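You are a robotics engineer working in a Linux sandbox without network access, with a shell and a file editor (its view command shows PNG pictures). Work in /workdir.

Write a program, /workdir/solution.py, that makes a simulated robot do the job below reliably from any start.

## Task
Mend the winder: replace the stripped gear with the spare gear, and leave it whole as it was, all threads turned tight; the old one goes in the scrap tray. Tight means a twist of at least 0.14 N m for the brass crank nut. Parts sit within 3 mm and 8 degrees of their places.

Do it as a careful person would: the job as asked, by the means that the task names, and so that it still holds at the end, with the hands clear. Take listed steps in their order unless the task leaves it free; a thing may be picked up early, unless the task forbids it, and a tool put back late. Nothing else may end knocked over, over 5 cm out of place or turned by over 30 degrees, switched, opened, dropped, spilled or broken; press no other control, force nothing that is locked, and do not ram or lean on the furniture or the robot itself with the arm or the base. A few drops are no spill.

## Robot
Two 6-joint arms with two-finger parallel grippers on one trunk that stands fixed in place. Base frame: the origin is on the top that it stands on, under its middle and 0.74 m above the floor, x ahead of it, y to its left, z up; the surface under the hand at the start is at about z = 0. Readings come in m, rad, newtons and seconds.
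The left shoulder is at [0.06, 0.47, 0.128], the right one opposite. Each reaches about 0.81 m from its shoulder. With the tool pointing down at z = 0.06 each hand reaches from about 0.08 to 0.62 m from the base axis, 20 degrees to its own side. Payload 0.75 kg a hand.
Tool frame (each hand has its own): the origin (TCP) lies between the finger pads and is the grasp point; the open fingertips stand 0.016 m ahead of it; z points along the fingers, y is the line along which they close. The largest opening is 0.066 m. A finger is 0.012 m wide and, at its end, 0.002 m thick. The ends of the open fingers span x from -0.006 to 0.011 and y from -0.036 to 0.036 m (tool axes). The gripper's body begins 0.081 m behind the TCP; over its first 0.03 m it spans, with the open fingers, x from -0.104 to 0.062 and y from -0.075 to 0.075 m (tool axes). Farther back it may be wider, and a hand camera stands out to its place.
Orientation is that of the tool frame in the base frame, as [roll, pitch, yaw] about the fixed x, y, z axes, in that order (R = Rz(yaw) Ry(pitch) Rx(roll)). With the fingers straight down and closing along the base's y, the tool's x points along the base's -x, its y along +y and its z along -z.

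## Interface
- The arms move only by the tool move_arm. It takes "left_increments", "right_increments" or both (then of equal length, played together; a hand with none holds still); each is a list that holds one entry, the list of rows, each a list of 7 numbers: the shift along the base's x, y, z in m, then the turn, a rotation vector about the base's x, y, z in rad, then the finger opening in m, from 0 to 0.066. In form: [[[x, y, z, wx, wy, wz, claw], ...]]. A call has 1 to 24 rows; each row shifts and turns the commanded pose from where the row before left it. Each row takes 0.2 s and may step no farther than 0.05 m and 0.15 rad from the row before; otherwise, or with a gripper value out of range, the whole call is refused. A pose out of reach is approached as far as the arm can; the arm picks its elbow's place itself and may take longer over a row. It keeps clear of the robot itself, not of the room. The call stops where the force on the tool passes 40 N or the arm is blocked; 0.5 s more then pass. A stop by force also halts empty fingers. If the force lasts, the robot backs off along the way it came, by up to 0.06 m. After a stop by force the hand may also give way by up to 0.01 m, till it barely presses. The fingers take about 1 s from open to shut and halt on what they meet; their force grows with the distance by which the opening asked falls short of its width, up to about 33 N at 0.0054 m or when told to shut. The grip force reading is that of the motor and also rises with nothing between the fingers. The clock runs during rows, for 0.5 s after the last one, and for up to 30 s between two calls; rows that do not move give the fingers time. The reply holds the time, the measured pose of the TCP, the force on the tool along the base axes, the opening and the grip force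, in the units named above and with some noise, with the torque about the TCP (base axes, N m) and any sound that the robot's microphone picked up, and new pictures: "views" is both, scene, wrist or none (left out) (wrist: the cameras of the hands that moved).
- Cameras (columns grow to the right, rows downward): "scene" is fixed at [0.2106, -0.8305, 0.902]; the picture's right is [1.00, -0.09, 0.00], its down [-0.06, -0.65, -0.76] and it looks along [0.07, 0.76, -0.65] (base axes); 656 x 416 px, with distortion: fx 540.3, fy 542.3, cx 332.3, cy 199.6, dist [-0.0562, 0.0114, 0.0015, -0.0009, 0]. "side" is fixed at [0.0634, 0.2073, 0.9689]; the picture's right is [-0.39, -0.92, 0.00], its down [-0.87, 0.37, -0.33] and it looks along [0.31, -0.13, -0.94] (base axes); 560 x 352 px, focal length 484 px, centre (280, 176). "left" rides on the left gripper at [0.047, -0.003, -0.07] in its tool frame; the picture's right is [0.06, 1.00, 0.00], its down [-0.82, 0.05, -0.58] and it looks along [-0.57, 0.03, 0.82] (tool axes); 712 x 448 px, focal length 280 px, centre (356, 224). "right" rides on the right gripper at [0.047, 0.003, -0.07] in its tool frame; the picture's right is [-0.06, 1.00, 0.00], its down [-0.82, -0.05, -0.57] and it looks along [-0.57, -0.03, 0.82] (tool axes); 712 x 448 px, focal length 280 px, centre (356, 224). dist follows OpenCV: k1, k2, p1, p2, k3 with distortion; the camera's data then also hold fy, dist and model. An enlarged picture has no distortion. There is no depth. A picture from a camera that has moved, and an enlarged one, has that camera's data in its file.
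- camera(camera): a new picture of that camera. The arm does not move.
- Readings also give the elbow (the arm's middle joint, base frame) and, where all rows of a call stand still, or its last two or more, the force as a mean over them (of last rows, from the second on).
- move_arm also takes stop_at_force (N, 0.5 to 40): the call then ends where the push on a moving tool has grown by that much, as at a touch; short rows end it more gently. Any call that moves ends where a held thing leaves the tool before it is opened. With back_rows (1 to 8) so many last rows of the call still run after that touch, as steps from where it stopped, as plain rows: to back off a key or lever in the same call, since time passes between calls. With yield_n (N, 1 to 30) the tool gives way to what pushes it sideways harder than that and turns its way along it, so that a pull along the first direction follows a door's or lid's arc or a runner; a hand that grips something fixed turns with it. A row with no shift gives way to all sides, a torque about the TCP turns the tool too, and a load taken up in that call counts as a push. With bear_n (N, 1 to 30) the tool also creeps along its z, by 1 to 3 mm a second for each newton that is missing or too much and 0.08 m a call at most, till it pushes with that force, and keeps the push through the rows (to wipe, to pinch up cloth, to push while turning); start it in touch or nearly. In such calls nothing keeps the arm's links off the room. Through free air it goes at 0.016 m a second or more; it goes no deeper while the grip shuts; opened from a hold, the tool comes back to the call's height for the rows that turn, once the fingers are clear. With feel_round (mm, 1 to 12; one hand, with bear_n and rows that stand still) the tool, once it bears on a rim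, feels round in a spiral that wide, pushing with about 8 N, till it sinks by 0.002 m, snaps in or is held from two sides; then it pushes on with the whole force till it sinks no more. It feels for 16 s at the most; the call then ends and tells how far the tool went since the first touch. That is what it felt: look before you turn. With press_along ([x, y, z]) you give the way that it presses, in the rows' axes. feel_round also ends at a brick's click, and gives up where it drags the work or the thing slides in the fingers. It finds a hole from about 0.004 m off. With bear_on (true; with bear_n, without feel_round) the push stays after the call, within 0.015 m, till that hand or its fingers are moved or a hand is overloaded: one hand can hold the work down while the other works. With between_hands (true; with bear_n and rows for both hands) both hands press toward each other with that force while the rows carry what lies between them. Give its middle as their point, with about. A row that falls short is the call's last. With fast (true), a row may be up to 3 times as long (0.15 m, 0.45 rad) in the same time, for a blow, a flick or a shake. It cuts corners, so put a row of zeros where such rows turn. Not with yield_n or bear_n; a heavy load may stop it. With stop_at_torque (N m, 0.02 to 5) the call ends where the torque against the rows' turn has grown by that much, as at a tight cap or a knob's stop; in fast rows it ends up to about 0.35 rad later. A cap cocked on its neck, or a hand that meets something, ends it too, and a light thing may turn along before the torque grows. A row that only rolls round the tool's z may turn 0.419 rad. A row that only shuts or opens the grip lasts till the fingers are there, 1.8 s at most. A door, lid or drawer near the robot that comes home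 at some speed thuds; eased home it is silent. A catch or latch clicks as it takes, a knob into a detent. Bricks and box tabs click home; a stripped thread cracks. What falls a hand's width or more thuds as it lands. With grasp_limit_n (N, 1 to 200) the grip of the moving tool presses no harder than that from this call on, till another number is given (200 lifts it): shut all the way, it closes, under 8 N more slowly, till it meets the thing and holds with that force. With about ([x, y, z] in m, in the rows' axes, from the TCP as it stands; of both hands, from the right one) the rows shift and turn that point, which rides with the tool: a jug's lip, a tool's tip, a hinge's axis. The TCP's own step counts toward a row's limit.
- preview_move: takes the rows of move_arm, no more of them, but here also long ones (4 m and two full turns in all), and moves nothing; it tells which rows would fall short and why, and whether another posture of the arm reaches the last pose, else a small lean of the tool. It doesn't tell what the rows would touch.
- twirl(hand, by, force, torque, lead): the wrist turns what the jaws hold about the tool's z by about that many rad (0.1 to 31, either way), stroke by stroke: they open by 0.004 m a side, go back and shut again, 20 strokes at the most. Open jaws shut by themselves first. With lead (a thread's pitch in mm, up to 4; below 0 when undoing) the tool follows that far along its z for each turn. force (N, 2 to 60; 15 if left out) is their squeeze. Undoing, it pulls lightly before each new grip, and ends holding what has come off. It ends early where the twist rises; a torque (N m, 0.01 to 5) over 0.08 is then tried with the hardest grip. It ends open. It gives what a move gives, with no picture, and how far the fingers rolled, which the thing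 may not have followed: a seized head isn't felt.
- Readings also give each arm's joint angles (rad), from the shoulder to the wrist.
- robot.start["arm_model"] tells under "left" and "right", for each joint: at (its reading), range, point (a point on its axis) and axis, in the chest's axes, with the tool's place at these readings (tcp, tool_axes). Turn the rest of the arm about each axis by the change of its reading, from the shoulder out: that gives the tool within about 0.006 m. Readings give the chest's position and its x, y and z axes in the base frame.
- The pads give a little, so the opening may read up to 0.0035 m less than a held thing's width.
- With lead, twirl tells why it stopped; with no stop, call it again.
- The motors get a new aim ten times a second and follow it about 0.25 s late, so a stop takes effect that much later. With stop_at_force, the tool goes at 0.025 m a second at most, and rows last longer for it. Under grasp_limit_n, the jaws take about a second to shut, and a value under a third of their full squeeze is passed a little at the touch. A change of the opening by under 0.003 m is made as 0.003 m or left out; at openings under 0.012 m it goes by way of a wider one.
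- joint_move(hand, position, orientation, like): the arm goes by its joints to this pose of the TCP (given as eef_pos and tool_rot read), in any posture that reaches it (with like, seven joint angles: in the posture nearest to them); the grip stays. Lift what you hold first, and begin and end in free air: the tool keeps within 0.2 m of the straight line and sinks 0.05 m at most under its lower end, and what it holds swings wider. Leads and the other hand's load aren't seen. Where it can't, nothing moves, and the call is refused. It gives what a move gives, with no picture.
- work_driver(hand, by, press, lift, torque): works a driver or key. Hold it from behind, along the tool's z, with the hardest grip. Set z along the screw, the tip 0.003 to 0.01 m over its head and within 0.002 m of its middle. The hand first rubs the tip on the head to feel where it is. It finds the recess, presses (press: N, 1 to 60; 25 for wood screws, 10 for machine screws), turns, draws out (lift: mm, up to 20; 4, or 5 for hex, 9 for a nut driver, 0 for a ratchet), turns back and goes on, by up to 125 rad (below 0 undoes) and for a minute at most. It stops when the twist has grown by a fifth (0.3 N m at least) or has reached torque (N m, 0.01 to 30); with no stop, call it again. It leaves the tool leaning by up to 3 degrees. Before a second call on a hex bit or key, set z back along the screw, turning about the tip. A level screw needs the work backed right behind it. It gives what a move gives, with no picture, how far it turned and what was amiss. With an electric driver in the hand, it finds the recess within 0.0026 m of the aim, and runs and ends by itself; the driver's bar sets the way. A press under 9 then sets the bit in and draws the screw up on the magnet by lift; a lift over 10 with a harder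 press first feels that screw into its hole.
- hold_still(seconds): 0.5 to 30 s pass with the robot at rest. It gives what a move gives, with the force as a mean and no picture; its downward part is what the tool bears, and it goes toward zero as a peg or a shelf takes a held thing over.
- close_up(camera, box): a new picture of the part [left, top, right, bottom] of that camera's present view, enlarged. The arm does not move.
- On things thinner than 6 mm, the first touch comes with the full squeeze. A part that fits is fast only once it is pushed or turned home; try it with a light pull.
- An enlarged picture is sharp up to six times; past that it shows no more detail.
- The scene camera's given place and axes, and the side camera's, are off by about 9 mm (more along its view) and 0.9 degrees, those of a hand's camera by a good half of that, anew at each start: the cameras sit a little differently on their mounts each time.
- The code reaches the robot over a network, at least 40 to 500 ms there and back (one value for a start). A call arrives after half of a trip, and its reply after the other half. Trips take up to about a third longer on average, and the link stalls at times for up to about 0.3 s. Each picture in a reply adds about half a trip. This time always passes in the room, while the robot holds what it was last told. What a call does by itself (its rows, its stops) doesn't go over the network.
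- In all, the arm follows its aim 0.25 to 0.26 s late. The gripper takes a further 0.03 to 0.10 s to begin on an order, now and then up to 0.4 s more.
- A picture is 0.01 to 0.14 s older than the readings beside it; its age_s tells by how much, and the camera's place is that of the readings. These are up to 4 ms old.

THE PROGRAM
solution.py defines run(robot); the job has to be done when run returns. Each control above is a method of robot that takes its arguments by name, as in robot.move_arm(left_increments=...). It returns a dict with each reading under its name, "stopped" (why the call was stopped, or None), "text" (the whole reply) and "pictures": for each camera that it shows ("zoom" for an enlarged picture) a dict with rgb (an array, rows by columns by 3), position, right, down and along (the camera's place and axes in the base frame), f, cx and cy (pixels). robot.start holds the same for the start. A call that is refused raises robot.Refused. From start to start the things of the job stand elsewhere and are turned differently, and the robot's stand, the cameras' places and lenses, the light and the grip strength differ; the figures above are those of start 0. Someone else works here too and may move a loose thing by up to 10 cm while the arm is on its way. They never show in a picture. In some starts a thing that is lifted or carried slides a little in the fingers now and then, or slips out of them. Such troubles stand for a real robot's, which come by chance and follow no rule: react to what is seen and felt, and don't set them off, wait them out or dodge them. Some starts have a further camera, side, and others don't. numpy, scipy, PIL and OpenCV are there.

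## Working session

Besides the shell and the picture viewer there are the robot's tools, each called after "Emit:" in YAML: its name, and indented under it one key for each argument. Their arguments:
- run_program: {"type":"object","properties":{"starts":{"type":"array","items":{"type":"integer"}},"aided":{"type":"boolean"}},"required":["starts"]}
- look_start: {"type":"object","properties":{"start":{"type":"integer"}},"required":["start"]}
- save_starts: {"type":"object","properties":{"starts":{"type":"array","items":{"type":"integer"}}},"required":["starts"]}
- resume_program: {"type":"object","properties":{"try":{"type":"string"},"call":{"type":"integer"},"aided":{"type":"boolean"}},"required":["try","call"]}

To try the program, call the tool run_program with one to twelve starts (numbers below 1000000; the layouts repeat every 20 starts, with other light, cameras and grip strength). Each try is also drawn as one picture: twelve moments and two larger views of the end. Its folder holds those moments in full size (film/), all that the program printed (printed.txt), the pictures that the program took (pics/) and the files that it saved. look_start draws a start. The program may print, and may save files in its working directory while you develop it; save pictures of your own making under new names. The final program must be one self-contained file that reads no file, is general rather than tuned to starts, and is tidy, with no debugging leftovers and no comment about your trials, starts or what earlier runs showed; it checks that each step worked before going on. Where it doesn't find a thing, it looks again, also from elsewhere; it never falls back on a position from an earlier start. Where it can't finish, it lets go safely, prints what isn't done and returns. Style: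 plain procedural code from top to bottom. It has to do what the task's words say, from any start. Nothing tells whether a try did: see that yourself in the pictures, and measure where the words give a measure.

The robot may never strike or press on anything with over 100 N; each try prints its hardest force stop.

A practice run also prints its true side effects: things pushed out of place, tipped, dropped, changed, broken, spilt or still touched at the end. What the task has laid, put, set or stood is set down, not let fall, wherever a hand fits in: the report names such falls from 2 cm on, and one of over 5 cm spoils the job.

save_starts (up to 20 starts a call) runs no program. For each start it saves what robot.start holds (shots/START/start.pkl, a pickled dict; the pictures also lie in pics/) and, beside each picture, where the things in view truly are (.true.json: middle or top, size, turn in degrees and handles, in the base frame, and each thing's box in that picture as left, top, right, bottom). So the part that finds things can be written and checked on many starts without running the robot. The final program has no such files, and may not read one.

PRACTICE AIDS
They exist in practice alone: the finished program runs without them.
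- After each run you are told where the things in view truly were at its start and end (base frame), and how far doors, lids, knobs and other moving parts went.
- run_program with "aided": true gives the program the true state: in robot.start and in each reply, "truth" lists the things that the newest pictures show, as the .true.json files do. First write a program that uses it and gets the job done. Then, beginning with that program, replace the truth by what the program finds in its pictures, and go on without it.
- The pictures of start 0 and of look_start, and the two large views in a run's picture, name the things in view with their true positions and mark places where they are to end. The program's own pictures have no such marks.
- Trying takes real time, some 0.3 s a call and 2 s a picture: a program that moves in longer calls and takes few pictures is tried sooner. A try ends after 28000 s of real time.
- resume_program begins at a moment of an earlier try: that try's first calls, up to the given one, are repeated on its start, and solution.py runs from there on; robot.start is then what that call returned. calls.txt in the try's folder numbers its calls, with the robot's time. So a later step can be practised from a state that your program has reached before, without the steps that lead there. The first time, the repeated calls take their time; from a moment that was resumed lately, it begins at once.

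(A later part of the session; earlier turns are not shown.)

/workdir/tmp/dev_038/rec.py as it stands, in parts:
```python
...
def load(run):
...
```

Emit:
run_program:
  starts: [53,54,55,56,57,58,59,60,61,62,63,64]

```text
start 53: the program ran to its end; ended at 998 s after 602 calls; force stops 0; side effects: none; picture: runs/040_start53/film.png
truly, at the start (base frame, m): wool winder base middle [0.223, 0.1, 0.05], turned -78.0 degrees; large black gear middle [0.233, 0.051, 0.042], turned -78.0 degrees; spare gear middle [0.212, -0.111, 0.013], turned -64.0 degrees; red gear cover middle [0.226, 0.087, 0.033], turned -78.0 degrees; white winding cone middle [0.214, 0.143, 0.097], turned -78.0 degrees; red crank middle [0.236, 0.036, 0.071], turned -78.0 degrees; brass crank nut middle [0.233, 0.051, 0.076], turned -78.0 degrees; winder scrap top [0.426, -0.132, 0.004], turned -78.0 degrees; yellow spares tray middle [0.212, -0.111, 0.007], turned -64.0 degrees; blue tray middle [0.339, 0.419, 0.007], turned -85.0 degrees; scrap tray middle [0.426, -0.132, 0.013], turned -78.0 degrees; wool winder leaflet middle [0.61, 0.13, 0.133], turned -90.0 degrees; yellow corner tile middle [0.01, 0.11, 0.012], turned -91.0 degrees; yellow t-shirt middle [0.3, -0.429, 0.04], its own corners (two of the hem, then the upper outer ends) [[0.287, -0.46, 0.012], [0.297, -0.402, 0.007], [0.271, -0.344, 0.006], [0.354, -0.48, 0.006]], the middle of its top edge [0.304, -0.387, 0.051], 17% lying open; red point tile middle [0.01, 0.31, 0.012], turned 131.0 degrees
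truly, at the end (base frame, m): wool winder base middle [0.222, 0.101, 0.05], turned -78.0 degrees; large black gear middle [0.232, 0.052, 0.042], turned -78.0 degrees; spare gear middle [0.221, 0.108, 0.024], turned 157.0 degrees; red gear cover middle [0.225, 0.087, 0.033], turned -78.0 degrees; white winding cone middle [0.214, 0.143, 0.097], turned -78.0 degrees; red crank middle [0.235, 0.036, 0.071], turned -78.0 degrees; brass crank nut middle [0.232, 0.052, 0.076], turned -164.0 degrees; stripped gear middle [0.428, -0.13, 0.012], turned 43.0 degrees; winder scrap top [0.426, -0.132, 0.004], turned -78.0 degrees; yellow t-shirt middle [0.3, -0.429, 0.04], its own corners (two of the hem, then the upper outer ends) [[0.287, -0.46, 0.012], [0.297, -0.402, 0.007], [0.271, -0.344, 0.006], [0.354, -0.48, 0.006]], the middle of its top edge [0.304, -0.387, 0.051], 17% lying open; blue tray middle [0.339, 0.419, 0.007], turned -85.0 degrees; cream sewing basket middle [0.402, -0.422, 0.028], turned -90.0 degrees; pink t-shirt middle [0.503, -0.425, 0.037], its own corners (two of the hem, then the upper outer ends) [[0.459, -0.425, 0.006], [0.504, -0.438, 0.006], [0.554, -0.502, 0.006], [0.496, -0.322, 0.009]], the middle of its top edge [0.553, -0.396, 0.007], 20% lying open; red point tile middle [0.01, 0.31, 0.012], turned 131.0 degrees; yellow spares tray middle [0.212, -0.111, 0.007], turned -64.0 degrees; scrap tray middle [0.426, -0.132, 0.013], turned -78.0 degrees
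The winder is mended, and the stripped gear is in the scrap tray.

start 54: the program ran to its end; ended at 1367 s after 681 calls; force stops 1, the hardest at 42 N; side effects: none; picture: runs/040_start54/film.png
truly, at the start (base frame, m): wool winder base middle [0.24, 0.133, 0.05], turned -90.0 degrees; large black gear middle [0.24, 0.083, 0.042], turned -90.0 degrees; spare gear middle [0.208, -0.076, 0.013], turned -61.0 degrees; red gear cover middle [0.24, 0.119, 0.033], turned -90.0 degrees; white winding cone middle [0.24, 0.177, 0.097], turned -90.0 degrees; red crank middle [0.24, 0.067, 0.071], turned -90.0 degrees; brass crank nut middle [0.24, 0.083, 0.076], turned -90.0 degrees; winder scrap top [0.415, -0.106, 0.004], turned -105.0 degrees; yellow spares tray middle [0.208, -0.076, 0.007], turned -61.0 degrees; scrap tray middle [0.415, -0.106, 0.013], turned -105.0 degrees; blue tray middle [0.314, 0.448, 0.007], turned -95.0 degrees; wool winder leaflet middle [0.607, 0.155, 0.133], turned -90.0 degrees; yellow corner tile middle [0.01, 0.11, 0.012], turned -91.0 degrees; yellow t-shirt middle [0.3, -0.43, 0.04], its own corners (two of the hem, then the upper outer ends) [[0.287, -0.46, 0.012], [0.296, -0.402, 0.007], [0.271, -0.344, 0.006], [0.354, -0.48, 0.006]], the middle of its top edge [0.304, -0.387, 0.051], 17% lying open; red point tile middle [0.01, 0.31, 0.012], turned 131.0 degrees
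truly, at the end (base frame, m): wool winder base middle [0.239, 0.133, 0.05], turned -91.0 degrees; large black gear middle [0.238, 0.083, 0.042], turned -91.0 degrees; spare gear middle [0.239, 0.14, 0.024], turned -151.0 degrees; red gear cover middle [0.239, 0.118, 0.033], turned -91.0 degrees; white winding cone middle [0.24, 0.176, 0.097], turned -90.0 degrees; red crank middle [0.237, 0.067, 0.071], turned -91.0 degrees; brass crank nut middle [0.238, 0.083, 0.076], turned 177.0 degrees; stripped gear middle [0.417, -0.105, 0.012], turned -23.0 degrees; winder scrap top [0.415, -0.106, 0.004], turned -105.0 degrees; yellow t-shirt middle [0.3, -0.43, 0.04], its own corners (two of the hem, then the upper outer ends) [[0.287, -0.46, 0.012], [0.296, -0.402, 0.007], [0.271, -0.344, 0.006], [0.354, -0.48, 0.006]], the middle of its top edge [0.304, -0.387, 0.051], 17% lying open; blue tray middle [0.314, 0.448, 0.007], turned -95.0 degrees; cream sewing basket middle [0.402, -0.422, 0.028], turned -90.0 degrees; pink t-shirt middle [0.503, -0.425, 0.037], its own corners (two of the hem, then the upper outer ends) [[0.459, -0.426, 0.006], [0.504, -0.439, 0.006], [0.553, -0.503, 0.006], [0.495, -0.322, 0.009]], the middle of its top edge [0.553, -0.396, 0.007], 20% lying open; red point tile middle [0.01, 0.31, 0.012], turned 131.0 degrees
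the scrap tray is not where it was; trying again
the stripped gear is not where it was; trying again
the left arm was stopped: stopped in row 2 (left hand): the force on the tool passed its limit at 42 N (the readings are from after the stop); the commanded pose is now the measured one; trying again
The winder is mended, and the stripped gear is in the scrap tray.

start 55: the program ran to its end; ended at 853 s after 550 calls; force stops 0; side effects: none; picture: runs/040_start55/film.png
truly, at the start (base frame, m): wool winder base middle [0.31, -0.099, 0.05], turned -137.0 degrees; large black gear middle [0.274, -0.133, 0.042], turned -137.0 degrees; spare gear middle [0.219, -0.315, 0.013], turned -92.0 degrees; red gear cover middle [0.3, -0.109, 0.033], turned -137.0 degrees; white winding cone middle [0.342, -0.069, 0.097], turned -137.0 degrees; red crank middle [0.262, -0.144, 0.071], turned -137.0 degrees; brass crank nut middle [0.274, -0.133, 0.076], turned -137.0 degrees; winder scrap top [0.443, -0.296, 0.004], turned -92.0 degrees; yellow spares tray middle [0.219, -0.315, 0.007], turned -92.0 degrees; scrap tray middle [0.443, -0.296, 0.013], turned -92.0 degrees; blue tray middle [0.312, 0.252, 0.007], turned -75.0 degrees; wool winder leaflet middle [0.61, -0.07, 0.133], turned -90.0 degrees; yellow corner tile middle [0.01, -0.09, 0.012], turned -91.0 degrees; yellow t-shirt middle [0.301, -0.629, 0.04], its own corners (two of the hem, then the upper outer ends) [[0.287, -0.66, 0.012], [0.297, -0.602, 0.007], [0.271, -0.544, 0.006], [0.354, -0.68, 0.006]], the middle of its top edge [0.304, -0.587, 0.051], 17% lying open
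truly, at the end (base frame, m): wool winder base middle [0.308, -0.1, 0.05], turned -137.0 degrees; large black gear middle [0.271, -0.134, 0.042], turned -138.0 degrees; spare gear middle [0.313, -0.095, 0.024], turned -79.0 degrees; red gear cover middle [0.298, -0.109, 0.033], turned -137.0 degrees; white winding cone middle [0.341, -0.07, 0.097], turned -137.0 degrees; red crank middle [0.259, -0.145, 0.071], turned -138.0 degrees; brass crank nut middle [0.271, -0.134, 0.076], turned 103.0 degrees; stripped gear middle [0.445, -0.296, 0.012], turned 149.0 degrees; winder scrap top [0.443, -0.296, 0.004], turned -92.0 degrees; yellow spares tray middle [0.219, -0.315, 0.007], turned -92.0 degrees; yellow t-shirt middle [0.301, -0.629, 0.04], its own corners (two of the hem, then the upper outer ends) [[0.287, -0.66, 0.012], [0.297, -0.602, 0.007], [0.271, -0.544, 0.006], [0.354, -0.68, 0.006]], the middle of its top edge [0.304, -0.587, 0.051], 17% lying open; blue tray middle [0.312, 0.252, 0.007], turned -75.0 degrees; cream sewing basket middle [0.402, -0.622, 0.028], turned -90.0 degrees; scrap tray middle [0.443, -0.296, 0.013], turned -92.0 degrees; pink t-shirt middle [0.503, -0.625, 0.037], its own corners (two of the hem, then the upper outer ends) [[0.459, -0.625, 0.006], [0.504, -0.638, 0.006], [0.554, -0.702, 0.006], [0.496, -0.522, 0.009]], the middle of its top edge [0.553, -0.596, 0.007], 20% lying open
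the crank has swung in the fingers; trying again
the crank lay askew in the fingers; trying again
The winder is mended, and the stripped gear is in the scrap tray.

start 56: the program ran to its end; ended at 987 s after 606 calls; force stops 0; side effects: none; picture: runs/040_start56/film.png
truly, at the start (base frame, m): wool winder base middle [0.391, 0.129, 0.05], turned -126.0 degrees; large black gear middle [0.361, 0.089, 0.042], turned -126.0 degrees; spindle pinion middle [0.417, 0.165, 0.041], turned -126.0 degrees; spare gear middle [0.252, -0.135, 0.013], turned -99.0 degrees; red gear cover middle [0.382, 0.118, 0.033], turned -126.0 degrees; white winding cone middle [0.417, 0.165, 0.097], turned -126.0 degrees; red crank middle [0.352, 0.077, 0.071], turned -126.0 degrees; brass crank nut middle [0.361, 0.089, 0.076], turned -126.0 degrees; winder scrap top [0.417, -0.147, 0.004], turned -101.0 degrees; scrap tray middle [0.417, -0.147, 0.013], turned -101.0 degrees; yellow spares tray middle [0.252, -0.135, 0.007], turned -99.0 degrees; wool winder leaflet middle [0.61, 0.13, 0.133], turned -90.0 degrees; blue tray middle [0.315, 0.446, 0.007], turned -96.0 degrees; yellow corner tile middle [0.01, 0.11, 0.012], turned -91.0 degrees; red point tile middle [0.01, 0.31, 0.012], turned 131.0 degrees; yellow t-shirt middle [0.3, -0.43, 0.04], its own corners (two of the hem, then the upper outer ends) [[0.287, -0.46, 0.012], [0.296, -0.402, 0.007], [0.271, -0.344, 0.006], [0.354, -0.48, 0.006]], the middle of its top edge [0.304, -0.387, 0.051], 17% lying open
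truly, at the end (base frame, m): wool winder base middle [0.387, 0.128, 0.05], turned -127.0 degrees; large black gear middle [0.358, 0.088, 0.042], turned -127.0 degrees; spindle pinion middle [0.414, 0.163, 0.041], turned -127.0 degrees; spare gear middle [0.392, 0.133, 0.024], turned -46.0 degrees; red gear cover middle [0.38, 0.116, 0.033], turned -127.0 degrees; white winding cone middle [0.414, 0.163, 0.097], turned -127.0 degrees; red crank middle [0.348, 0.075, 0.071], turned -127.0 degrees; brass crank nut middle [0.357, 0.088, 0.076], turned 104.0 degrees; stripped gear middle [0.418, -0.146, 0.012], turned -131.0 degrees; winder scrap top [0.417, -0.147, 0.004], turned -101.0 degrees; yellow t-shirt middle [0.3, -0.43, 0.04], its own corners (two of the hem, then the upper outer ends) [[0.287, -0.46, 0.012], [0.296, -0.402, 0.007], [0.271, -0.344, 0.006], [0.354, -0.48, 0.006]], the middle of its top edge [0.304, -0.387, 0.051], 17% lying open; blue tray middle [0.315, 0.446, 0.007], turned -96.0 degrees; cream sewing basket middle [0.402, -0.422, 0.028], turned -90.0 degrees; pink t-shirt middle [0.503, -0.425, 0.037], its own corners (two of the hem, then the upper outer ends) [[0.459, -0.426, 0.006], [0.504, -0.439, 0.006], [0.553, -0.503, 0.006], [0.495, -0.322, 0.009]], the middle of its top edge [0.553, -0.396, 0.007], 20% lying open; red point tile middle [0.01, 0.31, 0.012], turned 131.0 degrees; yellow spares tray middle [0.252, -0.135, 0.007], turned -99.0 degrees
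the nut has stuck; trying again
The winder is mended, and the stripped gear is in the scrap tray.

start 57: the program ran to its end; ended at 929 s after 573 calls; force stops 0; side effects: none; picture: runs/040_start57/film.png
truly, at the start (base frame, m): wool winder base middle [0.221, 0.084, 0.05], turned -77.0 degrees; large black gear middle [0.232, 0.035, 0.042], turned -77.0 degrees; spare gear middle [0.211, -0.119, 0.013], turned -99.0 degrees; red gear cover middle [0.224, 0.071, 0.033], turned -77.0 degrees; white winding cone middle [0.211, 0.127, 0.097], turned -77.0 degrees; red crank middle [0.236, 0.02, 0.071], turned -77.0 degrees; brass crank nut middle [0.232, 0.036, 0.076], turned -77.0 degrees; winder scrap top [0.406, -0.129, 0.004], turned -95.0 degrees; scrap tray middle [0.406, -0.129, 0.013], turned -95.0 degrees; yellow spares tray middle [0.211, -0.119, 0.007], turned -99.0 degrees; blue tray middle [0.316, 0.405, 0.007], turned -105.0 degrees; wool winder leaflet middle [0.61, 0.13, 0.133], turned -90.0 degrees; yellow t-shirt middle [0.3, -0.43, 0.04], its own corners (two of the hem, then the upper outer ends) [[0.287, -0.46, 0.012], [0.296, -0.402, 0.007], [0.271, -0.344, 0.006], [0.354, -0.48, 0.006]], the middle of its top edge [0.304, -0.387, 0.051], 17% lying open; cream sewing basket middle [0.402, -0.422, 0.028], turned -90.0 degrees; pink t-shirt middle [0.503, -0.425, 0.037], its own corners (two of the hem, then the upper outer ends) [[0.459, -0.426, 0.006], [0.504, -0.439, 0.006], [0.553, -0.503, 0.006], [0.495, -0.322, 0.009]], the middle of its top edge [0.553, -0.396, 0.007], 20% lying open; red point tile middle [0.01, 0.31, 0.012], turned 131.0 degrees
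truly, at the end (base frame, m): wool winder base middle [0.22, 0.085, 0.05], turned -77.0 degrees; large black gear middle [0.231, 0.036, 0.042], turned -77.0 degrees; spare gear middle [0.218, 0.092, 0.024], turned 120.0 degrees; red gear cover middle [0.224, 0.071, 0.033], turned -77.0 degrees; white winding cone middle [0.21, 0.127, 0.097], turned -78.0 degrees; red crank middle [0.235, 0.02, 0.071], turned -77.0 degrees; brass crank nut middle [0.231, 0.036, 0.076], turned 0.0 degrees; stripped gear middle [0.408, -0.129, 0.012], turned 54.0 degrees; winder scrap top [0.406, -0.129, 0.004], turned -95.0 degrees; yellow t-shirt middle [0.3, -0.43, 0.04], its own corners (two of the hem, then the upper outer ends) [[0.287, -0.46, 0.012], [0.296, -0.402, 0.007], [0.271, -0.344, 0.006], [0.354, -0.48, 0.006]], the middle of its top edge [0.304, -0.387, 0.051], 17% lying open; blue tray middle [0.316, 0.405, 0.007], turned -105.0 degrees; cream sewing basket middle [0.402, -0.422, 0.028], turned -90.0 degrees; pink t-shirt middle [0.503, -0.425, 0.037], its own corners (two of the hem, then the upper outer ends) [[0.459, -0.426, 0.006], [0.504, -0.439, 0.006], [0.553, -0.503, 0.006], [0.495, -0.322, 0.009]], the middle of its top edge [0.553, -0.396, 0.007], 20% lying open; red point tile middle [0.01, 0.31, 0.012], turned 131.0 degrees; yellow spares tray middle [0.211, -0.119, 0.007], turned -99.0 degrees; scrap tray middle [0.406, -0.129, 0.013], turned -95.0 degrees
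The winder is mended, and the stripped gear is in the scrap tray.

start 58: the program ran to its end; ended at 1134 s after 598 calls; force stops 0; side effects: none; picture: runs/040_start58/film.png
truly, at the start (base frame, m): wool winder base middle [0.305, 0.093, 0.05], turned -84.0 degrees; large black gear middle [0.31, 0.043, 0.042], turned -84.0 degrees; spare gear middle [0.266, -0.119, 0.013], turned -104.0 degrees; red gear cover middle [0.307, 0.079, 0.033], turned -84.0 degrees; white winding cone middle [0.301, 0.136, 0.097], turned -84.0 degrees; red crank middle [0.312, 0.027, 0.071], turned -84.0 degrees; brass crank nut middle [0.31, 0.043, 0.076], turned -84.0 degrees; winder scrap top [0.41, -0.107, 0.004], turned -84.0 degrees; scrap tray middle [0.41, -0.107, 0.013], turned -84.0 degrees; yellow spares tray middle [0.266, -0.119, 0.007], turned -104.0 degrees; wool winder leaflet middle [0.6, 0.084, 0.133], turned -92.0 degrees; blue tray middle [0.346, 0.456, 0.007], turned -91.0 degrees; yellow t-shirt middle [0.3, -0.43, 0.04], its own corners (two of the hem, then the upper outer ends) [[0.287, -0.46, 0.012], [0.296, -0.402, 0.007], [0.271, -0.344, 0.006], [0.354, -0.48, 0.006]], the middle of its top edge [0.304, -0.387, 0.051], 17% lying open; red point tile middle [0.01, 0.31, 0.012], turned 131.0 degrees; cream sewing basket middle [0.402, -0.422, 0.028], turned -90.0 degrees; yellow corner tile middle [0.01, 0.11, 0.012], turned -91.0 degrees
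truly, at the end (base frame, m): wool winder base middle [0.303, 0.093, 0.05], turned -85.0 degrees; large black gear middle [0.308, 0.043, 0.042], turned -85.0 degrees; spare gear middle [0.302, 0.101, 0.024], turned -160.0 degrees; red gear cover middle [0.305, 0.079, 0.033], turned -85.0 degrees; white winding cone middle [0.3, 0.136, 0.097], turned -85.0 degrees; red crank middle [0.309, 0.027, 0.071], turned -85.0 degrees; brass crank nut middle [0.307, 0.043, 0.076], turned 51.0 degrees; stripped gear middle [0.416, -0.106, 0.012], turned 7.0 degrees; winder scrap top [0.414, -0.106, 0.004], turned -84.0 degrees; yellow t-shirt middle [0.3, -0.43, 0.04], its own corners (two of the hem, then the upper outer ends) [[0.287, -0.46, 0.012], [0.296, -0.402, 0.007], [0.271, -0.344, 0.006], [0.354, -0.48, 0.006]], the middle of its top edge [0.304, -0.387, 0.051], 17% lying open; blue tray middle [0.346, 0.456, 0.007], turned -91.0 degrees; cream sewing basket middle [0.402, -0.422, 0.028], turned -90.0 degrees; pink t-shirt middle [0.503, -0.425, 0.037], its own corners (two of the hem, then the upper outer ends) [[0.459, -0.426, 0.006], [0.504, -0.439, 0.006], [0.553, -0.503, 0.006], [0.495, -0.322, 0.009]], the middle of its top edge [0.553, -0.396, 0.007], 20% lying open; red point tile middle [0.01, 0.31, 0.012], turned 131.0 degrees; yellow spares tray middle [0.266, -0.119, 0.007], turned -104.0 degrees
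The winder is mended, and the stripped gear is in the scrap tray.

start 59: the program ran to its end; ended at 951 s after 530 calls; force stops 0; side effects: none; picture: runs/040_start59/film.png
truly, at the start (base frame, m): wool winder base middle [0.401, -0.114, 0.05], turned -68.0 degrees; large black gear middle [0.42, -0.161, 0.042], turned -68.0 degrees; spare gear middle [0.222, -0.282, 0.013], turned -102.0 degrees; red gear cover middle [0.406, -0.127, 0.033], turned -68.0 degrees; white winding cone middle [0.384, -0.074, 0.097], turned -68.0 degrees; red crank middle [0.426, -0.175, 0.071], turned -68.0 degrees; brass crank nut middle [0.42, -0.161, 0.076], turned -68.0 degrees; winder scrap top [0.414, -0.349, 0.004], turned -94.0 degrees; scrap tray middle [0.414, -0.349, 0.013], turned -94.0 degrees; yellow spares tray middle [0.222, -0.282, 0.007], turned -102.0 degrees; yellow t-shirt middle [0.301, -0.629, 0.04], its own corners (two of the hem, then the upper outer ends) [[0.287, -0.66, 0.012], [0.297, -0.602, 0.007], [0.271, -0.544, 0.006], [0.354, -0.68, 0.006]], the middle of its top edge [0.304, -0.587, 0.051], 17% lying open; cream sewing basket middle [0.402, -0.622, 0.028], turned -90.0 degrees; blue tray middle [0.309, 0.251, 0.007], turned -90.0 degrees; pink t-shirt middle [0.503, -0.625, 0.037], its own corners (two of the hem, then the upper outer ends) [[0.459, -0.625, 0.006], [0.504, -0.638, 0.006], [0.554, -0.702, 0.006], [0.496, -0.522, 0.009]], the middle of its top edge [0.553, -0.596, 0.007], 20% lying open; wool winder leaflet middle [0.61, -0.07, 0.133], turned -90.0 degrees; red point tile middle [0.01, 0.11, 0.012], turned 131.0 degrees
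truly, at the end (base frame, m): wool winder base middle [0.4, -0.117, 0.05], turned -69.0 degrees; large black gear middle [0.417, -0.164, 0.042], turned -69.0 degrees; spare gear middle [0.397, -0.11, 0.024], turned 128.0 degrees; red gear cover middle [0.405, -0.131, 0.033], turned -69.0 degrees; white winding cone middle [0.385, -0.077, 0.097], turned -68.0 degrees; red crank middle [0.423, -0.179, 0.071], turned -69.0 degrees; brass crank nut middle [0.417, -0.164, 0.076], turned 105.0 degrees; stripped gear middle [0.414, -0.349, 0.012], turned 26.0 degrees; winder scrap top [0.415, -0.349, 0.004], turned -94.0 degrees; yellow t-shirt middle [0.301, -0.629, 0.04], its own corners (two of the hem, then the upper outer ends) [[0.287, -0.66, 0.012], [0.297, -0.602, 0.007], [0.271, -0.544, 0.006], [0.354, -0.68, 0.006]], the middle of its top edge [0.304, -0.587, 0.051], 17% lying open; yellow spares tray middle [0.222, -0.282, 0.007], turned -102.0 degrees; scrap tray middle [0.415, -0.349, 0.013], turned -94.0 degrees; blue tray middle [0.309, 0.251, 0.007], turned -90.0 degrees; cream sewing basket middle [0.402, -0.622, 0.028], turned -90.0 degrees; pink t-shirt middle [0.503, -0.625, 0.037], its own corners (two of the hem, then the upper outer ends) [[0.459, -0.625, 0.006], [0.504, -0.638, 0.006], [0.554, -0.702, 0.006], [0.496, -0.522, 0.009]], the middle of its top edge [0.553, -0.596, 0.007], 20% lying open
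The winder is mended, and the stripped gear is in the scrap tray.

start 60: the program ran to its end; ended at 1510 s after 693 calls; force stops 0; side effects: none; picture: runs/040_start60/film.png
truly, at the start (base frame, m): wool winder base middle [0.356, 0.108, 0.05], turned -68.0 degrees; large black gear middle [0.375, 0.062, 0.042], turned -68.0 degrees; spindle pinion middle [0.339, 0.149, 0.041], turned -68.0 degrees; spare gear middle [0.253, -0.133, 0.013], turned -105.0 degrees; red gear cover middle [0.361, 0.095, 0.033], turned -68.0 degrees; white winding cone middle [0.339, 0.149, 0.097], turned -68.0 degrees; red crank middle [0.38, 0.047, 0.071], turned -68.0 degrees; brass crank nut middle [0.375, 0.062, 0.076], turned -68.0 degrees; winder scrap top [0.424, -0.112, 0.004], turned -92.0 degrees; scrap tray middle [0.424, -0.112, 0.013], turned -92.0 degrees; yellow spares tray middle [0.253, -0.133, 0.007], turned -105.0 degrees; blue tray middle [0.33, 0.437, 0.007], turned -94.0 degrees; wool winder leaflet middle [0.606, 0.211, 0.133], turned -91.0 degrees; red point tile middle [0.01, 0.31, 0.012], turned 131.0 degrees; yellow t-shirt middle [0.3, -0.43, 0.04], its own corners (two of the hem, then the upper outer ends) [[0.287, -0.46, 0.012], [0.296, -0.402, 0.007], [0.271, -0.344, 0.006], [0.354, -0.48, 0.006]], the middle of its top edge [0.304, -0.387, 0.051], 17% lying open; cream sewing basket middle [0.402, -0.422, 0.028], turned -90.0 degrees
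truly, at the end (base frame, m): wool winder base middle [0.356, 0.108, 0.05], turned -69.0 degrees; large black gear middle [0.374, 0.062, 0.042], turned -68.0 degrees; spindle pinion middle [0.34, 0.149, 0.041], turned -68.0 degrees; spare gear middle [0.353, 0.115, 0.024], turned -143.0 degrees; red gear cover middle [0.36, 0.095, 0.033], turned -68.0 degrees; white winding cone middle [0.34, 0.149, 0.097], turned -68.0 degrees; red crank middle [0.38, 0.047, 0.071], turned -68.0 degrees; brass crank nut middle [0.374, 0.062, 0.076], turned -151.0 degrees; stripped gear middle [0.426, -0.117, 0.012], turned -88.0 degrees; winder scrap top [0.426, -0.119, 0.004], turned -89.0 degrees; yellow t-shirt middle [0.3, -0.43, 0.04], its own corners (two of the hem, then the upper outer ends) [[0.287, -0.46, 0.012], [0.296, -0.402, 0.007], [0.271, -0.344, 0.006], [0.354, -0.48, 0.006]], the middle of its top edge [0.304, -0.387, 0.051], 17% lying open; blue tray middle [0.331, 0.437, 0.007], turned -94.0 degrees; cream sewing basket middle [0.402, -0.422, 0.028], turned -90.0 degrees; pink t-shirt middle [0.503, -0.425, 0.037], its own corners (two of the hem, then the upper outer ends) [[0.459, -0.426, 0.006], [0.504, -0.439, 0.006], [0.553, -0.503, 0.006], [0.495, -0.322, 0.009]], the middle of its top edge [0.553, -0.396, 0.007], 20% lying open; red point tile middle [0.01, 0.31, 0.012], turned 131.0 degrees; yellow spares tray middle [0.253, -0.133, 0.007], turned -105.0 degrees
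the left arm was stopped: stopped in row 11 (left hand): the held thing left the tool; the commanded pose is now the measured one; trying again
the cover lay askew in the fingers; trying again
the left arm was stopped: stopped in row 5 (left hand): the held thing left the tool; the commanded pose is now the measured one; trying again
the cover lay askew in the fingers; trying again
The winder is mended, and the stripped gear is in the scrap tray.

start 61: the program ran to its end; ended at 1045 s after 613 calls; force stops 0; side effects: none; picture: runs/040_start61/film.png
truly, at the start (base frame, m): wool winder base middle [0.243, 0.13, 0.05], turned -110.0 degrees; spare gear middle [0.214, -0.132, 0.013], turned -72.0 degrees; red gear cover middle [0.238, 0.117, 0.033], turned -110.0 degrees; white winding cone middle [0.258, 0.171, 0.097], turned -110.0 degrees; red crank middle [0.22, 0.068, 0.071], turned -110.0 degrees; brass crank nut middle [0.225, 0.083, 0.076], turned -110.0 degrees; winder scrap top [0.468, -0.096, 0.004], turned -69.0 degrees; yellow spares tray middle [0.214, -0.132, 0.007], turned -72.0 degrees; scrap tray middle [0.468, -0.096, 0.013], turned -69.0 degrees; blue tray middle [0.319, 0.42, 0.007], turned -93.0 degrees; yellow corner tile middle [0.01, 0.11, 0.012], turned -91.0 degrees; wool winder leaflet middle [0.607, 0.222, 0.133], turned -92.0 degrees; red point tile middle [0.01, 0.31, 0.012], turned 131.0 degrees
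truly, at the end (base frame, m): wool winder base middle [0.242, 0.13, 0.05], turned -111.0 degrees; large black gear middle [0.224, 0.083, 0.042], turned -111.0 degrees; spare gear middle [0.245, 0.137, 0.024], turned -73.0 degrees; red gear cover middle [0.237, 0.116, 0.033], turned -111.0 degrees; white winding cone middle [0.258, 0.17, 0.097], turned -111.0 degrees; red crank middle [0.219, 0.068, 0.071], turned -112.0 degrees; brass crank nut middle [0.224, 0.083, 0.076], turned 150.0 degrees; stripped gear middle [0.471, -0.093, 0.012], turned 52.0 degrees; winder scrap top [0.469, -0.095, 0.004], turned -69.0 degrees; yellow t-shirt middle [0.3, -0.429, 0.04], its own corners (two of the hem, then the upper outer ends) [[0.287, -0.46, 0.012], [0.297, -0.402, 0.007], [0.271, -0.344, 0.006], [0.354, -0.48, 0.006]], the middle of its top edge [0.304, -0.387, 0.051], 17% lying open; blue tray middle [0.319, 0.42, 0.007], turned -93.0 degrees; cream sewing basket middle [0.402, -0.422, 0.028], turned -90.0 degrees; pink t-shirt middle [0.503, -0.425, 0.037], its own corners (two of the hem, then the upper outer ends) [[0.459, -0.425, 0.006], [0.504, -0.438, 0.006], [0.554, -0.502, 0.006], [0.496, -0.322, 0.009]], the middle of its top edge [0.553, -0.396, 0.007], 20% lying open; red point tile middle [0.01, 0.31, 0.012], turned 131.0 degrees; yellow spares tray middle [0.214, -0.132, 0.007], turned -72.0 degrees
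the spare gear is not where it was; trying again
The winder is mended, and the stripped gear is in the scrap tray.

start 62: the program ran to its end; ended at 998 s after 608 calls; force stops 0; side effects: none; picture: runs/040_start62/film.png
truly, at the start (base frame, m): wool winder base middle [0.398, 0.144, 0.05], turned -87.0 degrees; large black gear middle [0.401, 0.094, 0.042], turned -87.0 degrees; spare gear middle [0.244, -0.1, 0.013], turned -88.0 degrees; red gear cover middle [0.399, 0.13, 0.033], turned -87.0 degrees; white winding cone middle [0.396, 0.188, 0.097], turned -87.0 degrees; red crank middle [0.401, 0.079, 0.071], turned -87.0 degrees; brass crank nut middle [0.401, 0.094, 0.076], turned -87.0 degrees; winder scrap top [0.419, -0.112, 0.004], turned -94.0 degrees; yellow spares tray middle [0.244, -0.1, 0.007], turned -88.0 degrees; scrap tray middle [0.419, -0.112, 0.013], turned -94.0 degrees; blue tray middle [0.336, 0.434, 0.007], turned -86.0 degrees; wool winder leaflet middle [0.61, 0.13, 0.133], turned -90.0 degrees; yellow corner tile middle [0.01, 0.11, 0.012], turned -91.0 degrees; red point tile middle [0.01, 0.31, 0.012], turned 131.0 degrees
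truly, at the end (base frame, m): wool winder base middle [0.397, 0.144, 0.05], turned -88.0 degrees; large black gear middle [0.398, 0.094, 0.042], turned -86.0 degrees; spare gear middle [0.397, 0.152, 0.024], turned -177.0 degrees; red gear cover middle [0.397, 0.13, 0.033], turned -88.0 degrees; white winding cone middle [0.394, 0.188, 0.097], turned -88.0 degrees; red crank middle [0.399, 0.079, 0.071], turned -86.0 degrees; brass crank nut middle [0.399, 0.094, 0.076], turned 57.0 degrees; stripped gear middle [0.42, -0.112, 0.012], turned 26.0 degrees; winder scrap top [0.419, -0.112, 0.004], turned -94.0 degrees; yellow t-shirt middle [0.3, -0.429, 0.04], its own corners (two of the hem, then the upper outer ends) [[0.287, -0.46, 0.012], [0.297, -0.402, 0.007], [0.271, -0.344, 0.006], [0.354, -0.48, 0.006]], the middle of its top edge [0.304, -0.387, 0.051], 17% lying open; blue tray middle [0.336, 0.434, 0.007], turned -86.0 degrees; cream sewing basket middle [0.402, -0.422, 0.028], turned -90.0 degrees; pink t-shirt middle [0.503, -0.425, 0.037], its own corners (two of the hem, then the upper outer ends) [[0.459, -0.425, 0.006], [0.504, -0.438, 0.006], [0.554, -0.502, 0.006], [0.496, -0.322, 0.009]], the middle of its top edge [0.553, -0.396, 0.007], 20% lying open; red point tile middle [0.01, 0.31, 0.012], turned 131.0 degrees; yellow spares tray middle [0.244, -0.1, 0.007], turned -88.0 degrees
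The winder is mended, and the stripped gear is in the scrap tray.

start 63: the program ran to its end; ended at 1014 s after 586 calls; force stops 0; side effects: none; picture: runs/040_start63/film.png
truly, at the start (base frame, m): wool winder base middle [0.332, 0.123, 0.05], turned -59.0 degrees; large black gear middle [0.357, 0.08, 0.042], turned -59.0 degrees; spindle pinion middle [0.309, 0.161, 0.041], turned -59.0 degrees; spare gear middle [0.254, -0.135, 0.013], turned -128.0 degrees; red gear cover middle [0.339, 0.111, 0.033], turned -59.0 degrees; white winding cone middle [0.309, 0.161, 0.097], turned -59.0 degrees; red crank middle [0.365, 0.067, 0.071], turned -59.0 degrees; brass crank nut middle [0.357, 0.08, 0.076], turned -59.0 degrees; winder scrap top [0.425, -0.094, 0.004], turned -76.0 degrees; yellow spares tray middle [0.254, -0.135, 0.007], turned -128.0 degrees; scrap tray middle [0.425, -0.094, 0.013], turned -76.0 degrees; wool winder leaflet middle [0.608, 0.159, 0.133], turned -89.0 degrees; yellow corner tile middle [0.01, 0.11, 0.012], turned -91.0 degrees; blue tray middle [0.337, 0.455, 0.007], turned -89.0 degrees; red point tile middle [0.01, 0.31, 0.012], turned 131.0 degrees; yellow t-shirt middle [0.3, -0.429, 0.04], its own corners (two of the hem, then the upper outer ends) [[0.287, -0.46, 0.012], [0.297, -0.402, 0.007], [0.271, -0.344, 0.006], [0.354, -0.48, 0.006]], the middle of its top edge [0.304, -0.387, 0.051], 17% lying open
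truly, at the end (base frame, m): wool winder base middle [0.331, 0.123, 0.05], turned -60.0 degrees; large black gear middle [0.357, 0.08, 0.042], turned -60.0 degrees; spindle pinion middle [0.309, 0.161, 0.041], turned -59.0 degrees; spare gear middle [0.327, 0.13, 0.024], turned 172.0 degrees; red gear cover middle [0.338, 0.111, 0.033], turned -60.0 degrees; white winding cone middle [0.309, 0.16, 0.097], turned -59.0 degrees; red crank middle [0.364, 0.066, 0.071], turned -60.0 degrees; brass crank nut middle [0.356, 0.08, 0.076], turned 111.0 degrees; stripped gear middle [0.425, -0.094, 0.012], turned -105.0 degrees; winder scrap top [0.425, -0.094, 0.004], turned -76.0 degrees; yellow t-shirt middle [0.3, -0.429, 0.04], its own corners (two of the hem, then the upper outer ends) [[0.287, -0.46, 0.012], [0.297, -0.402, 0.007], [0.271, -0.344, 0.006], [0.354, -0.48, 0.006]], the middle of its top edge [0.304, -0.387, 0.051], 17% lying open; blue tray middle [0.337, 0.455, 0.007], turned -89.0 degrees; cream sewing basket middle [0.402, -0.422, 0.028], turned -90.0 degrees; pink t-shirt middle [0.503, -0.425, 0.037], its own corners (two of the hem, then the upper outer ends) [[0.459, -0.425, 0.006], [0.504, -0.438, 0.006], [0.554, -0.502, 0.006], [0.496, -0.322, 0.009]], the middle of its top edge [0.553, -0.396, 0.007], 20% lying open; red point tile middle [0.01, 0.31, 0.012], turned 131.0 degrees; yellow spares tray middle [0.254, -0.135, 0.007], turned -128.0 degrees
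The winder is mended, and the stripped gear is in the scrap tray.

start 64: the program ran to its end; ended at 1036 s after 582 calls; force stops 0; side effects: none; picture: runs/040_start64/film.png
truly, at the start (base frame, m): wool winder base middle [0.381, 0.091, 0.05], turned -102.0 degrees; large black gear middle [0.371, 0.042, 0.042], turned -102.0 degrees; spare gear middle [0.209, -0.1, 0.013], turned -65.0 degrees; red gear cover middle [0.378, 0.077, 0.033], turned -102.0 degrees; white winding cone middle [0.391, 0.133, 0.097], turned -102.0 degrees; red crank middle [0.368, 0.026, 0.071], turned -102.0 degrees; brass crank nut middle [0.371, 0.042, 0.076], turned -102.0 degrees; winder scrap top [0.43, -0.132, 0.004], turned -89.0 degrees; yellow spares tray middle [0.209, -0.1, 0.007], turned -65.0 degrees; blue tray middle [0.336, 0.365, 0.007], turned -90.0 degrees; scrap tray middle [0.43, -0.132, 0.013], turned -89.0 degrees; wool winder leaflet middle [0.601, 0.078, 0.133], turned -89.0 degrees; yellow corner tile middle [0.01, 0.11, 0.012], turned -91.0 degrees; red point tile middle [0.01, 0.31, 0.012], turned 131.0 degrees; yellow t-shirt middle [0.3, -0.429, 0.04], its own corners (two of the hem, then the upper outer ends) [[0.287, -0.46, 0.012], [0.297, -0.402, 0.007], [0.271, -0.344, 0.006], [0.354, -0.48, 0.006]], the middle of its top edge [0.304, -0.387, 0.051], 17% lying open
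truly, at the end (base frame, m): wool winder base middle [0.379, 0.09, 0.05], turned -103.0 degrees; large black gear middle [0.369, 0.041, 0.042], turned -102.0 degrees; spare gear middle [0.381, 0.097, 0.024], turned -108.0 degrees; red gear cover middle [0.376, 0.076, 0.033], turned -103.0 degrees; white winding cone middle [0.389, 0.133, 0.097], turned -104.0 degrees; red crank middle [0.365, 0.026, 0.071], turned -102.0 degrees; brass crank nut middle [0.368, 0.041, 0.076], turned -138.0 degrees; stripped gear middle [0.432, -0.131, 0.012], turned -58.0 degrees; winder scrap top [0.43, -0.132, 0.004], turned -89.0 degrees; yellow t-shirt middle [0.3, -0.429, 0.04], its own corners (two of the hem, then the upper outer ends) [[0.287, -0.46, 0.012], [0.297, -0.402, 0.007], [0.271, -0.344, 0.006], [0.354, -0.48, 0.006]], the middle of its top edge [0.304, -0.387, 0.051], 17% lying open; blue tray middle [0.336, 0.365, 0.007], turned -90.0 degrees; cream sewing basket middle [0.402, -0.422, 0.028], turned -90.0 degrees; pink t-shirt middle [0.503, -0.425, 0.037], its own corners (two of the hem, then the upper outer ends) [[0.459, -0.425, 0.006], [0.504, -0.438, 0.006], [0.554, -0.502, 0.006], [0.496, -0.322, 0.009]], the middle of its top edge [0.553, -0.396, 0.007], 20% lying open; red point tile middle [0.01, 0.31, 0.012], turned 131.0 degrees; yellow spares tray middle [0.209, -0.1, 0.007], turned -65.0 degrees; scrap tray middle [0.43, -0.132, 0.013], turned -89.0 degrees
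The winder is mended, and the stripped gear is in the scrap tray.
```

```bash
cd /workdir; ls runs/040_start54 | head; ls runs/040_start54/pics | wc -l; tail -22 runs/040_start54/calls.txt | cut -c1-260; grep -n "force on the tool" runs/040_start54/calls.txt | cut -c1-300
```

```text
calls.txt
film
film.png
pics
printed.txt
solution.py
338
660 1331.5 s move_arm
661 1333.1 s move_arm
662 1335.1 s move_arm
663 1336.3 s move_arm
664 1337.9 s move_arm
665 1339.5 s move_arm
666 1340.6 s move_arm
667 1341.0 s close_up
668 1343.8 s move_arm
669 1345.6 s move_arm
670 1346.8 s move_arm
671 1348.4 s move_arm
672 1349.8 s move_arm
673 1351.1 s move_arm
674 1352.5 s move_arm
675 1353.7 s move_arm
676 1355.1 s move_arm
677 1356.6 s move_arm
678 1357.8 s move_arm
679 1360.4 s move_arm
680 1362.8 s move_arm
681 1366.5 s move_arm
```

View /workdir/runs/040_start54/film.png

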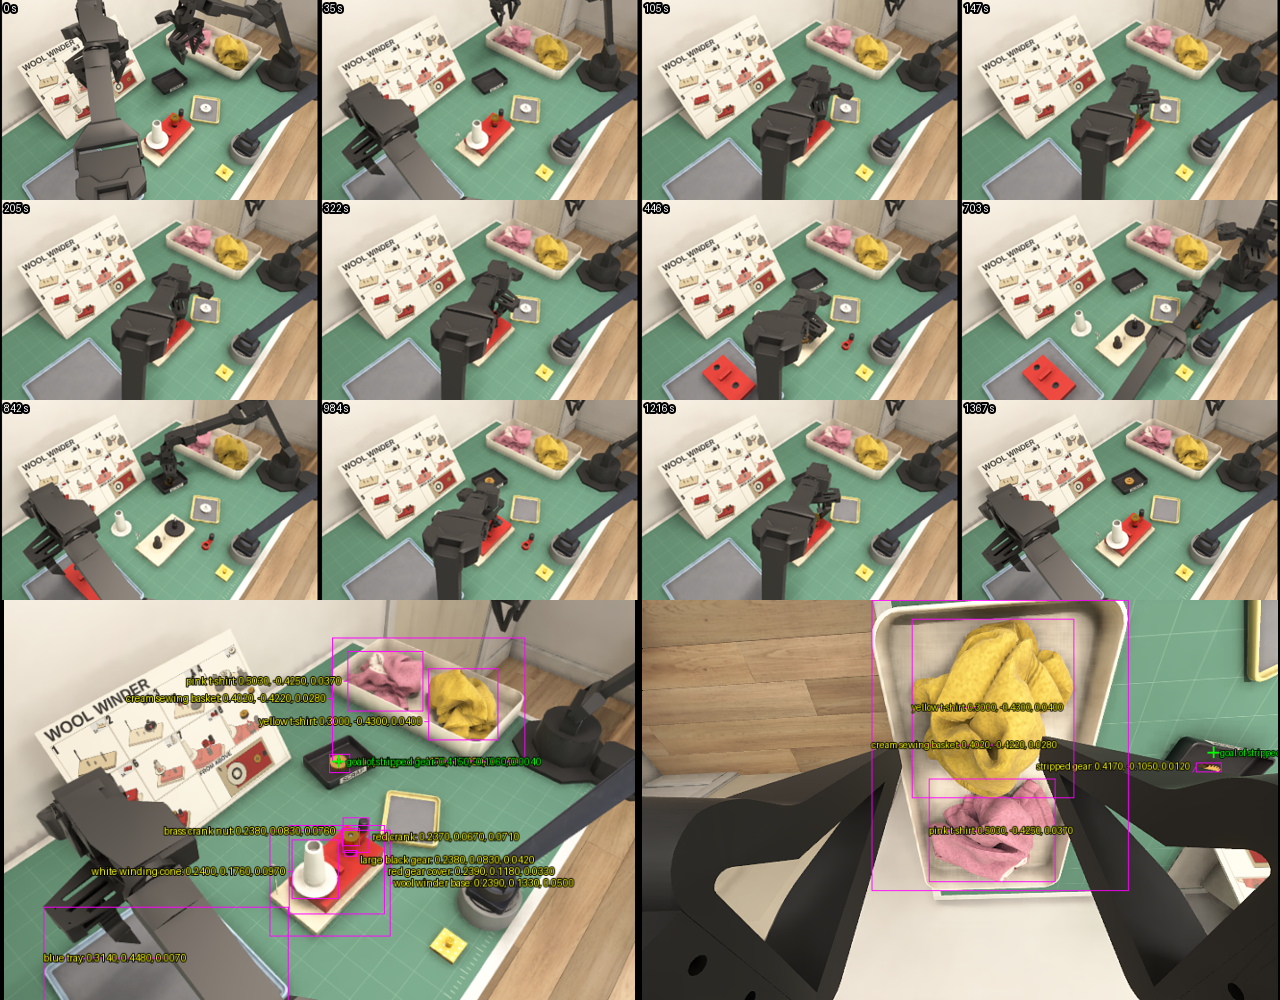

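```bash
cd /workdir/runs/040_start54; python3 - <<'E'
import glob,json,os,numpy as np
calls={int(l.split()[0]):l.split()[1] for l in open('calls.txt') if l[0].isdigit()}
fs=sorted(glob.glob('pics/*.json'))
print(fs[:3], open(fs[10]).read()[:600])
ts=[(k,float(v)) for k,v in calls.items() if 446<float(v)<900]
print([(k,t) for (k,t),(k0,t0) in zip(ts[1:],ts) if t-t0>9])
E
ls pics | grep png | tr '\n' ' ' | cut -c1-3000
```

```text
['pics/000_left.json', 'pics/000_right.json', 'pics/000_scene.json'] {"position": [0.2596, -0.1247, 0.3331], "right": [-0.6261, 0.7797, -0.0041], "down": [0.6169, 0.4985, 0.6091], "along": [0.4769, 0.3788, -0.7931], "f": 280.3, "cx": 356.0, "cy": 224.0, "age_s": 0.096}
[(304, 618.1), (324, 661.0), (340, 703.3), (371, 797.8)]
000_left.png 000_right.png 000_scene.png 000_side.png 008_left.png 011_left.png 013_left.png 016_left.png 020_right.png 023_right.png 025_right.png 028_right.png 037_left.png 038_zoom.png 043_left.png 045_zoom.png 053_left.png 054_zoom.png 076_left.png 077_zoom.png 096_left.png 097_zoom.png 123_left.png 124_zoom.png 144_left.png 145_zoom.png 164_left.png 166_zoom.png 169_left.png 170_zoom.png 172_left.png 178_left.png 179_zoom.png 190_left.png 191_zoom.png 198_left.png 199_zoom.png 201_left.png 205_left.png 206_zoom.png 215_left.png 216_zoom.png 221_left.png 222_zoom.png 225_left.png 229_left.png 230_zoom.png 239_left.png 245_left.png 250_left.png 260_left.png 261_zoom.png 268_left.png 269_zoom.png 274_left.png 282_right.png 285_right.png 287_right.png 292_right.png 296_right.png 298_right.png 300_right.png 304_left.png 305_zoom.png 315_right.png 316_zoom.png 324_right.png 327_right.png 330_right.png 336_right.png 337_zoom.png 340_right.png 342_zoom.png 347_right.png 348_zoom.png 356_right.png 357_zoom.png 362_right.png 363_zoom.png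 368_right.png 369_zoom.png 378_right.png 379_zoom.png 382_right.png 383_zoom.png 385_right.png 386_zoom.png 394_left.png 397_left.png 405_right.png 408_right.png 410_right.png 412_right.png 413_zoom.png 415_right.png 416_zoom.png 418_right.png 419_zoom.png 423_right.png 424_zoom.png 440_right.png 441_zoom.png 445_right.png 448_right.png 449_zoom.png 455_right.png 456_zoom.png 462_left.png 463_zoom.png 471_left.png 472_zoom.png 478_left.png 479_zoom.png 485_left.png 486_zoom.png 489_left.png 490_zoom.png 494_left.png 503_left.png 508_left.png 511_left.png 525_left.png 528_left.png 531_left.png 532_zoom.png 535_left.png 536_zoom.png 542_left.png 543_zoom.png 548_left.png 549_zoom.png 557_left.png 558_zoom.png 561_left.png 562_zoom.png 565_left.png 566_zoom.png 569_left.png 570_zoom.png 577_left.png 578_zoom.png 582_left.png 584_zoom.png 590_left.png 591_zoom.png 594_left.png 595_zoom.png 599_left.png 600_zoom.png 607_left.png 608_zoom.png 614_left.png 615_zoom.png 620_left.png 621_zoom.png 624_left.png 625_zoom.png 627_left.png 628_zoom.png 649_left.png 651_zoom.png 668_left.png 669_zoom.png 690_left.png 691_zoom.png 708_left.png 709_zoom.png 725_left.png 726_zoom.png 
```

```bash
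cd /workdir/runs/040_start54; cat > /workdir/tmp/pm.py <<'E'
import sys,cv2,json,glob,numpy as np
run,cols,scale=sys.argv[1],int(sys.argv[2]),float(sys.argv[3]); ims=[]
for n in sys.argv[4:]:
    f=glob.glob(f'/workdir/runs/{run}/pics/{int(n):03d}_*.png')[0]; im=cv2.resize(cv2.imread(f),(712,448)); j=json.load(open(f[:-3]+'json'))
    im=cv2.resize(im,None,fx=scale,fy=scale,interpolation=cv2.INTER_AREA)
    cv2.putText(im,f.split('/')[-1][:-4]+' '+' '.join(f'{x:.2f}' for x in j['position']),(2,12),0,0.45,(255,0,255),1); ims.append(im)
while len(ims)%cols: ims.append(0*ims[0])
cv2.imwrite('/workdir/tmp/m1.png',np.vstack([np.hstack(ims[i:i+cols]) for i in range(0,len(ims),cols)]))
E
python3 /workdir/tmp/pm.py 040_start54 4 0.5 274 282 285 287 292 296 298 300 304 315 324 327 330 336 340 347 356 368 378 394
```

```text
(no output)
```

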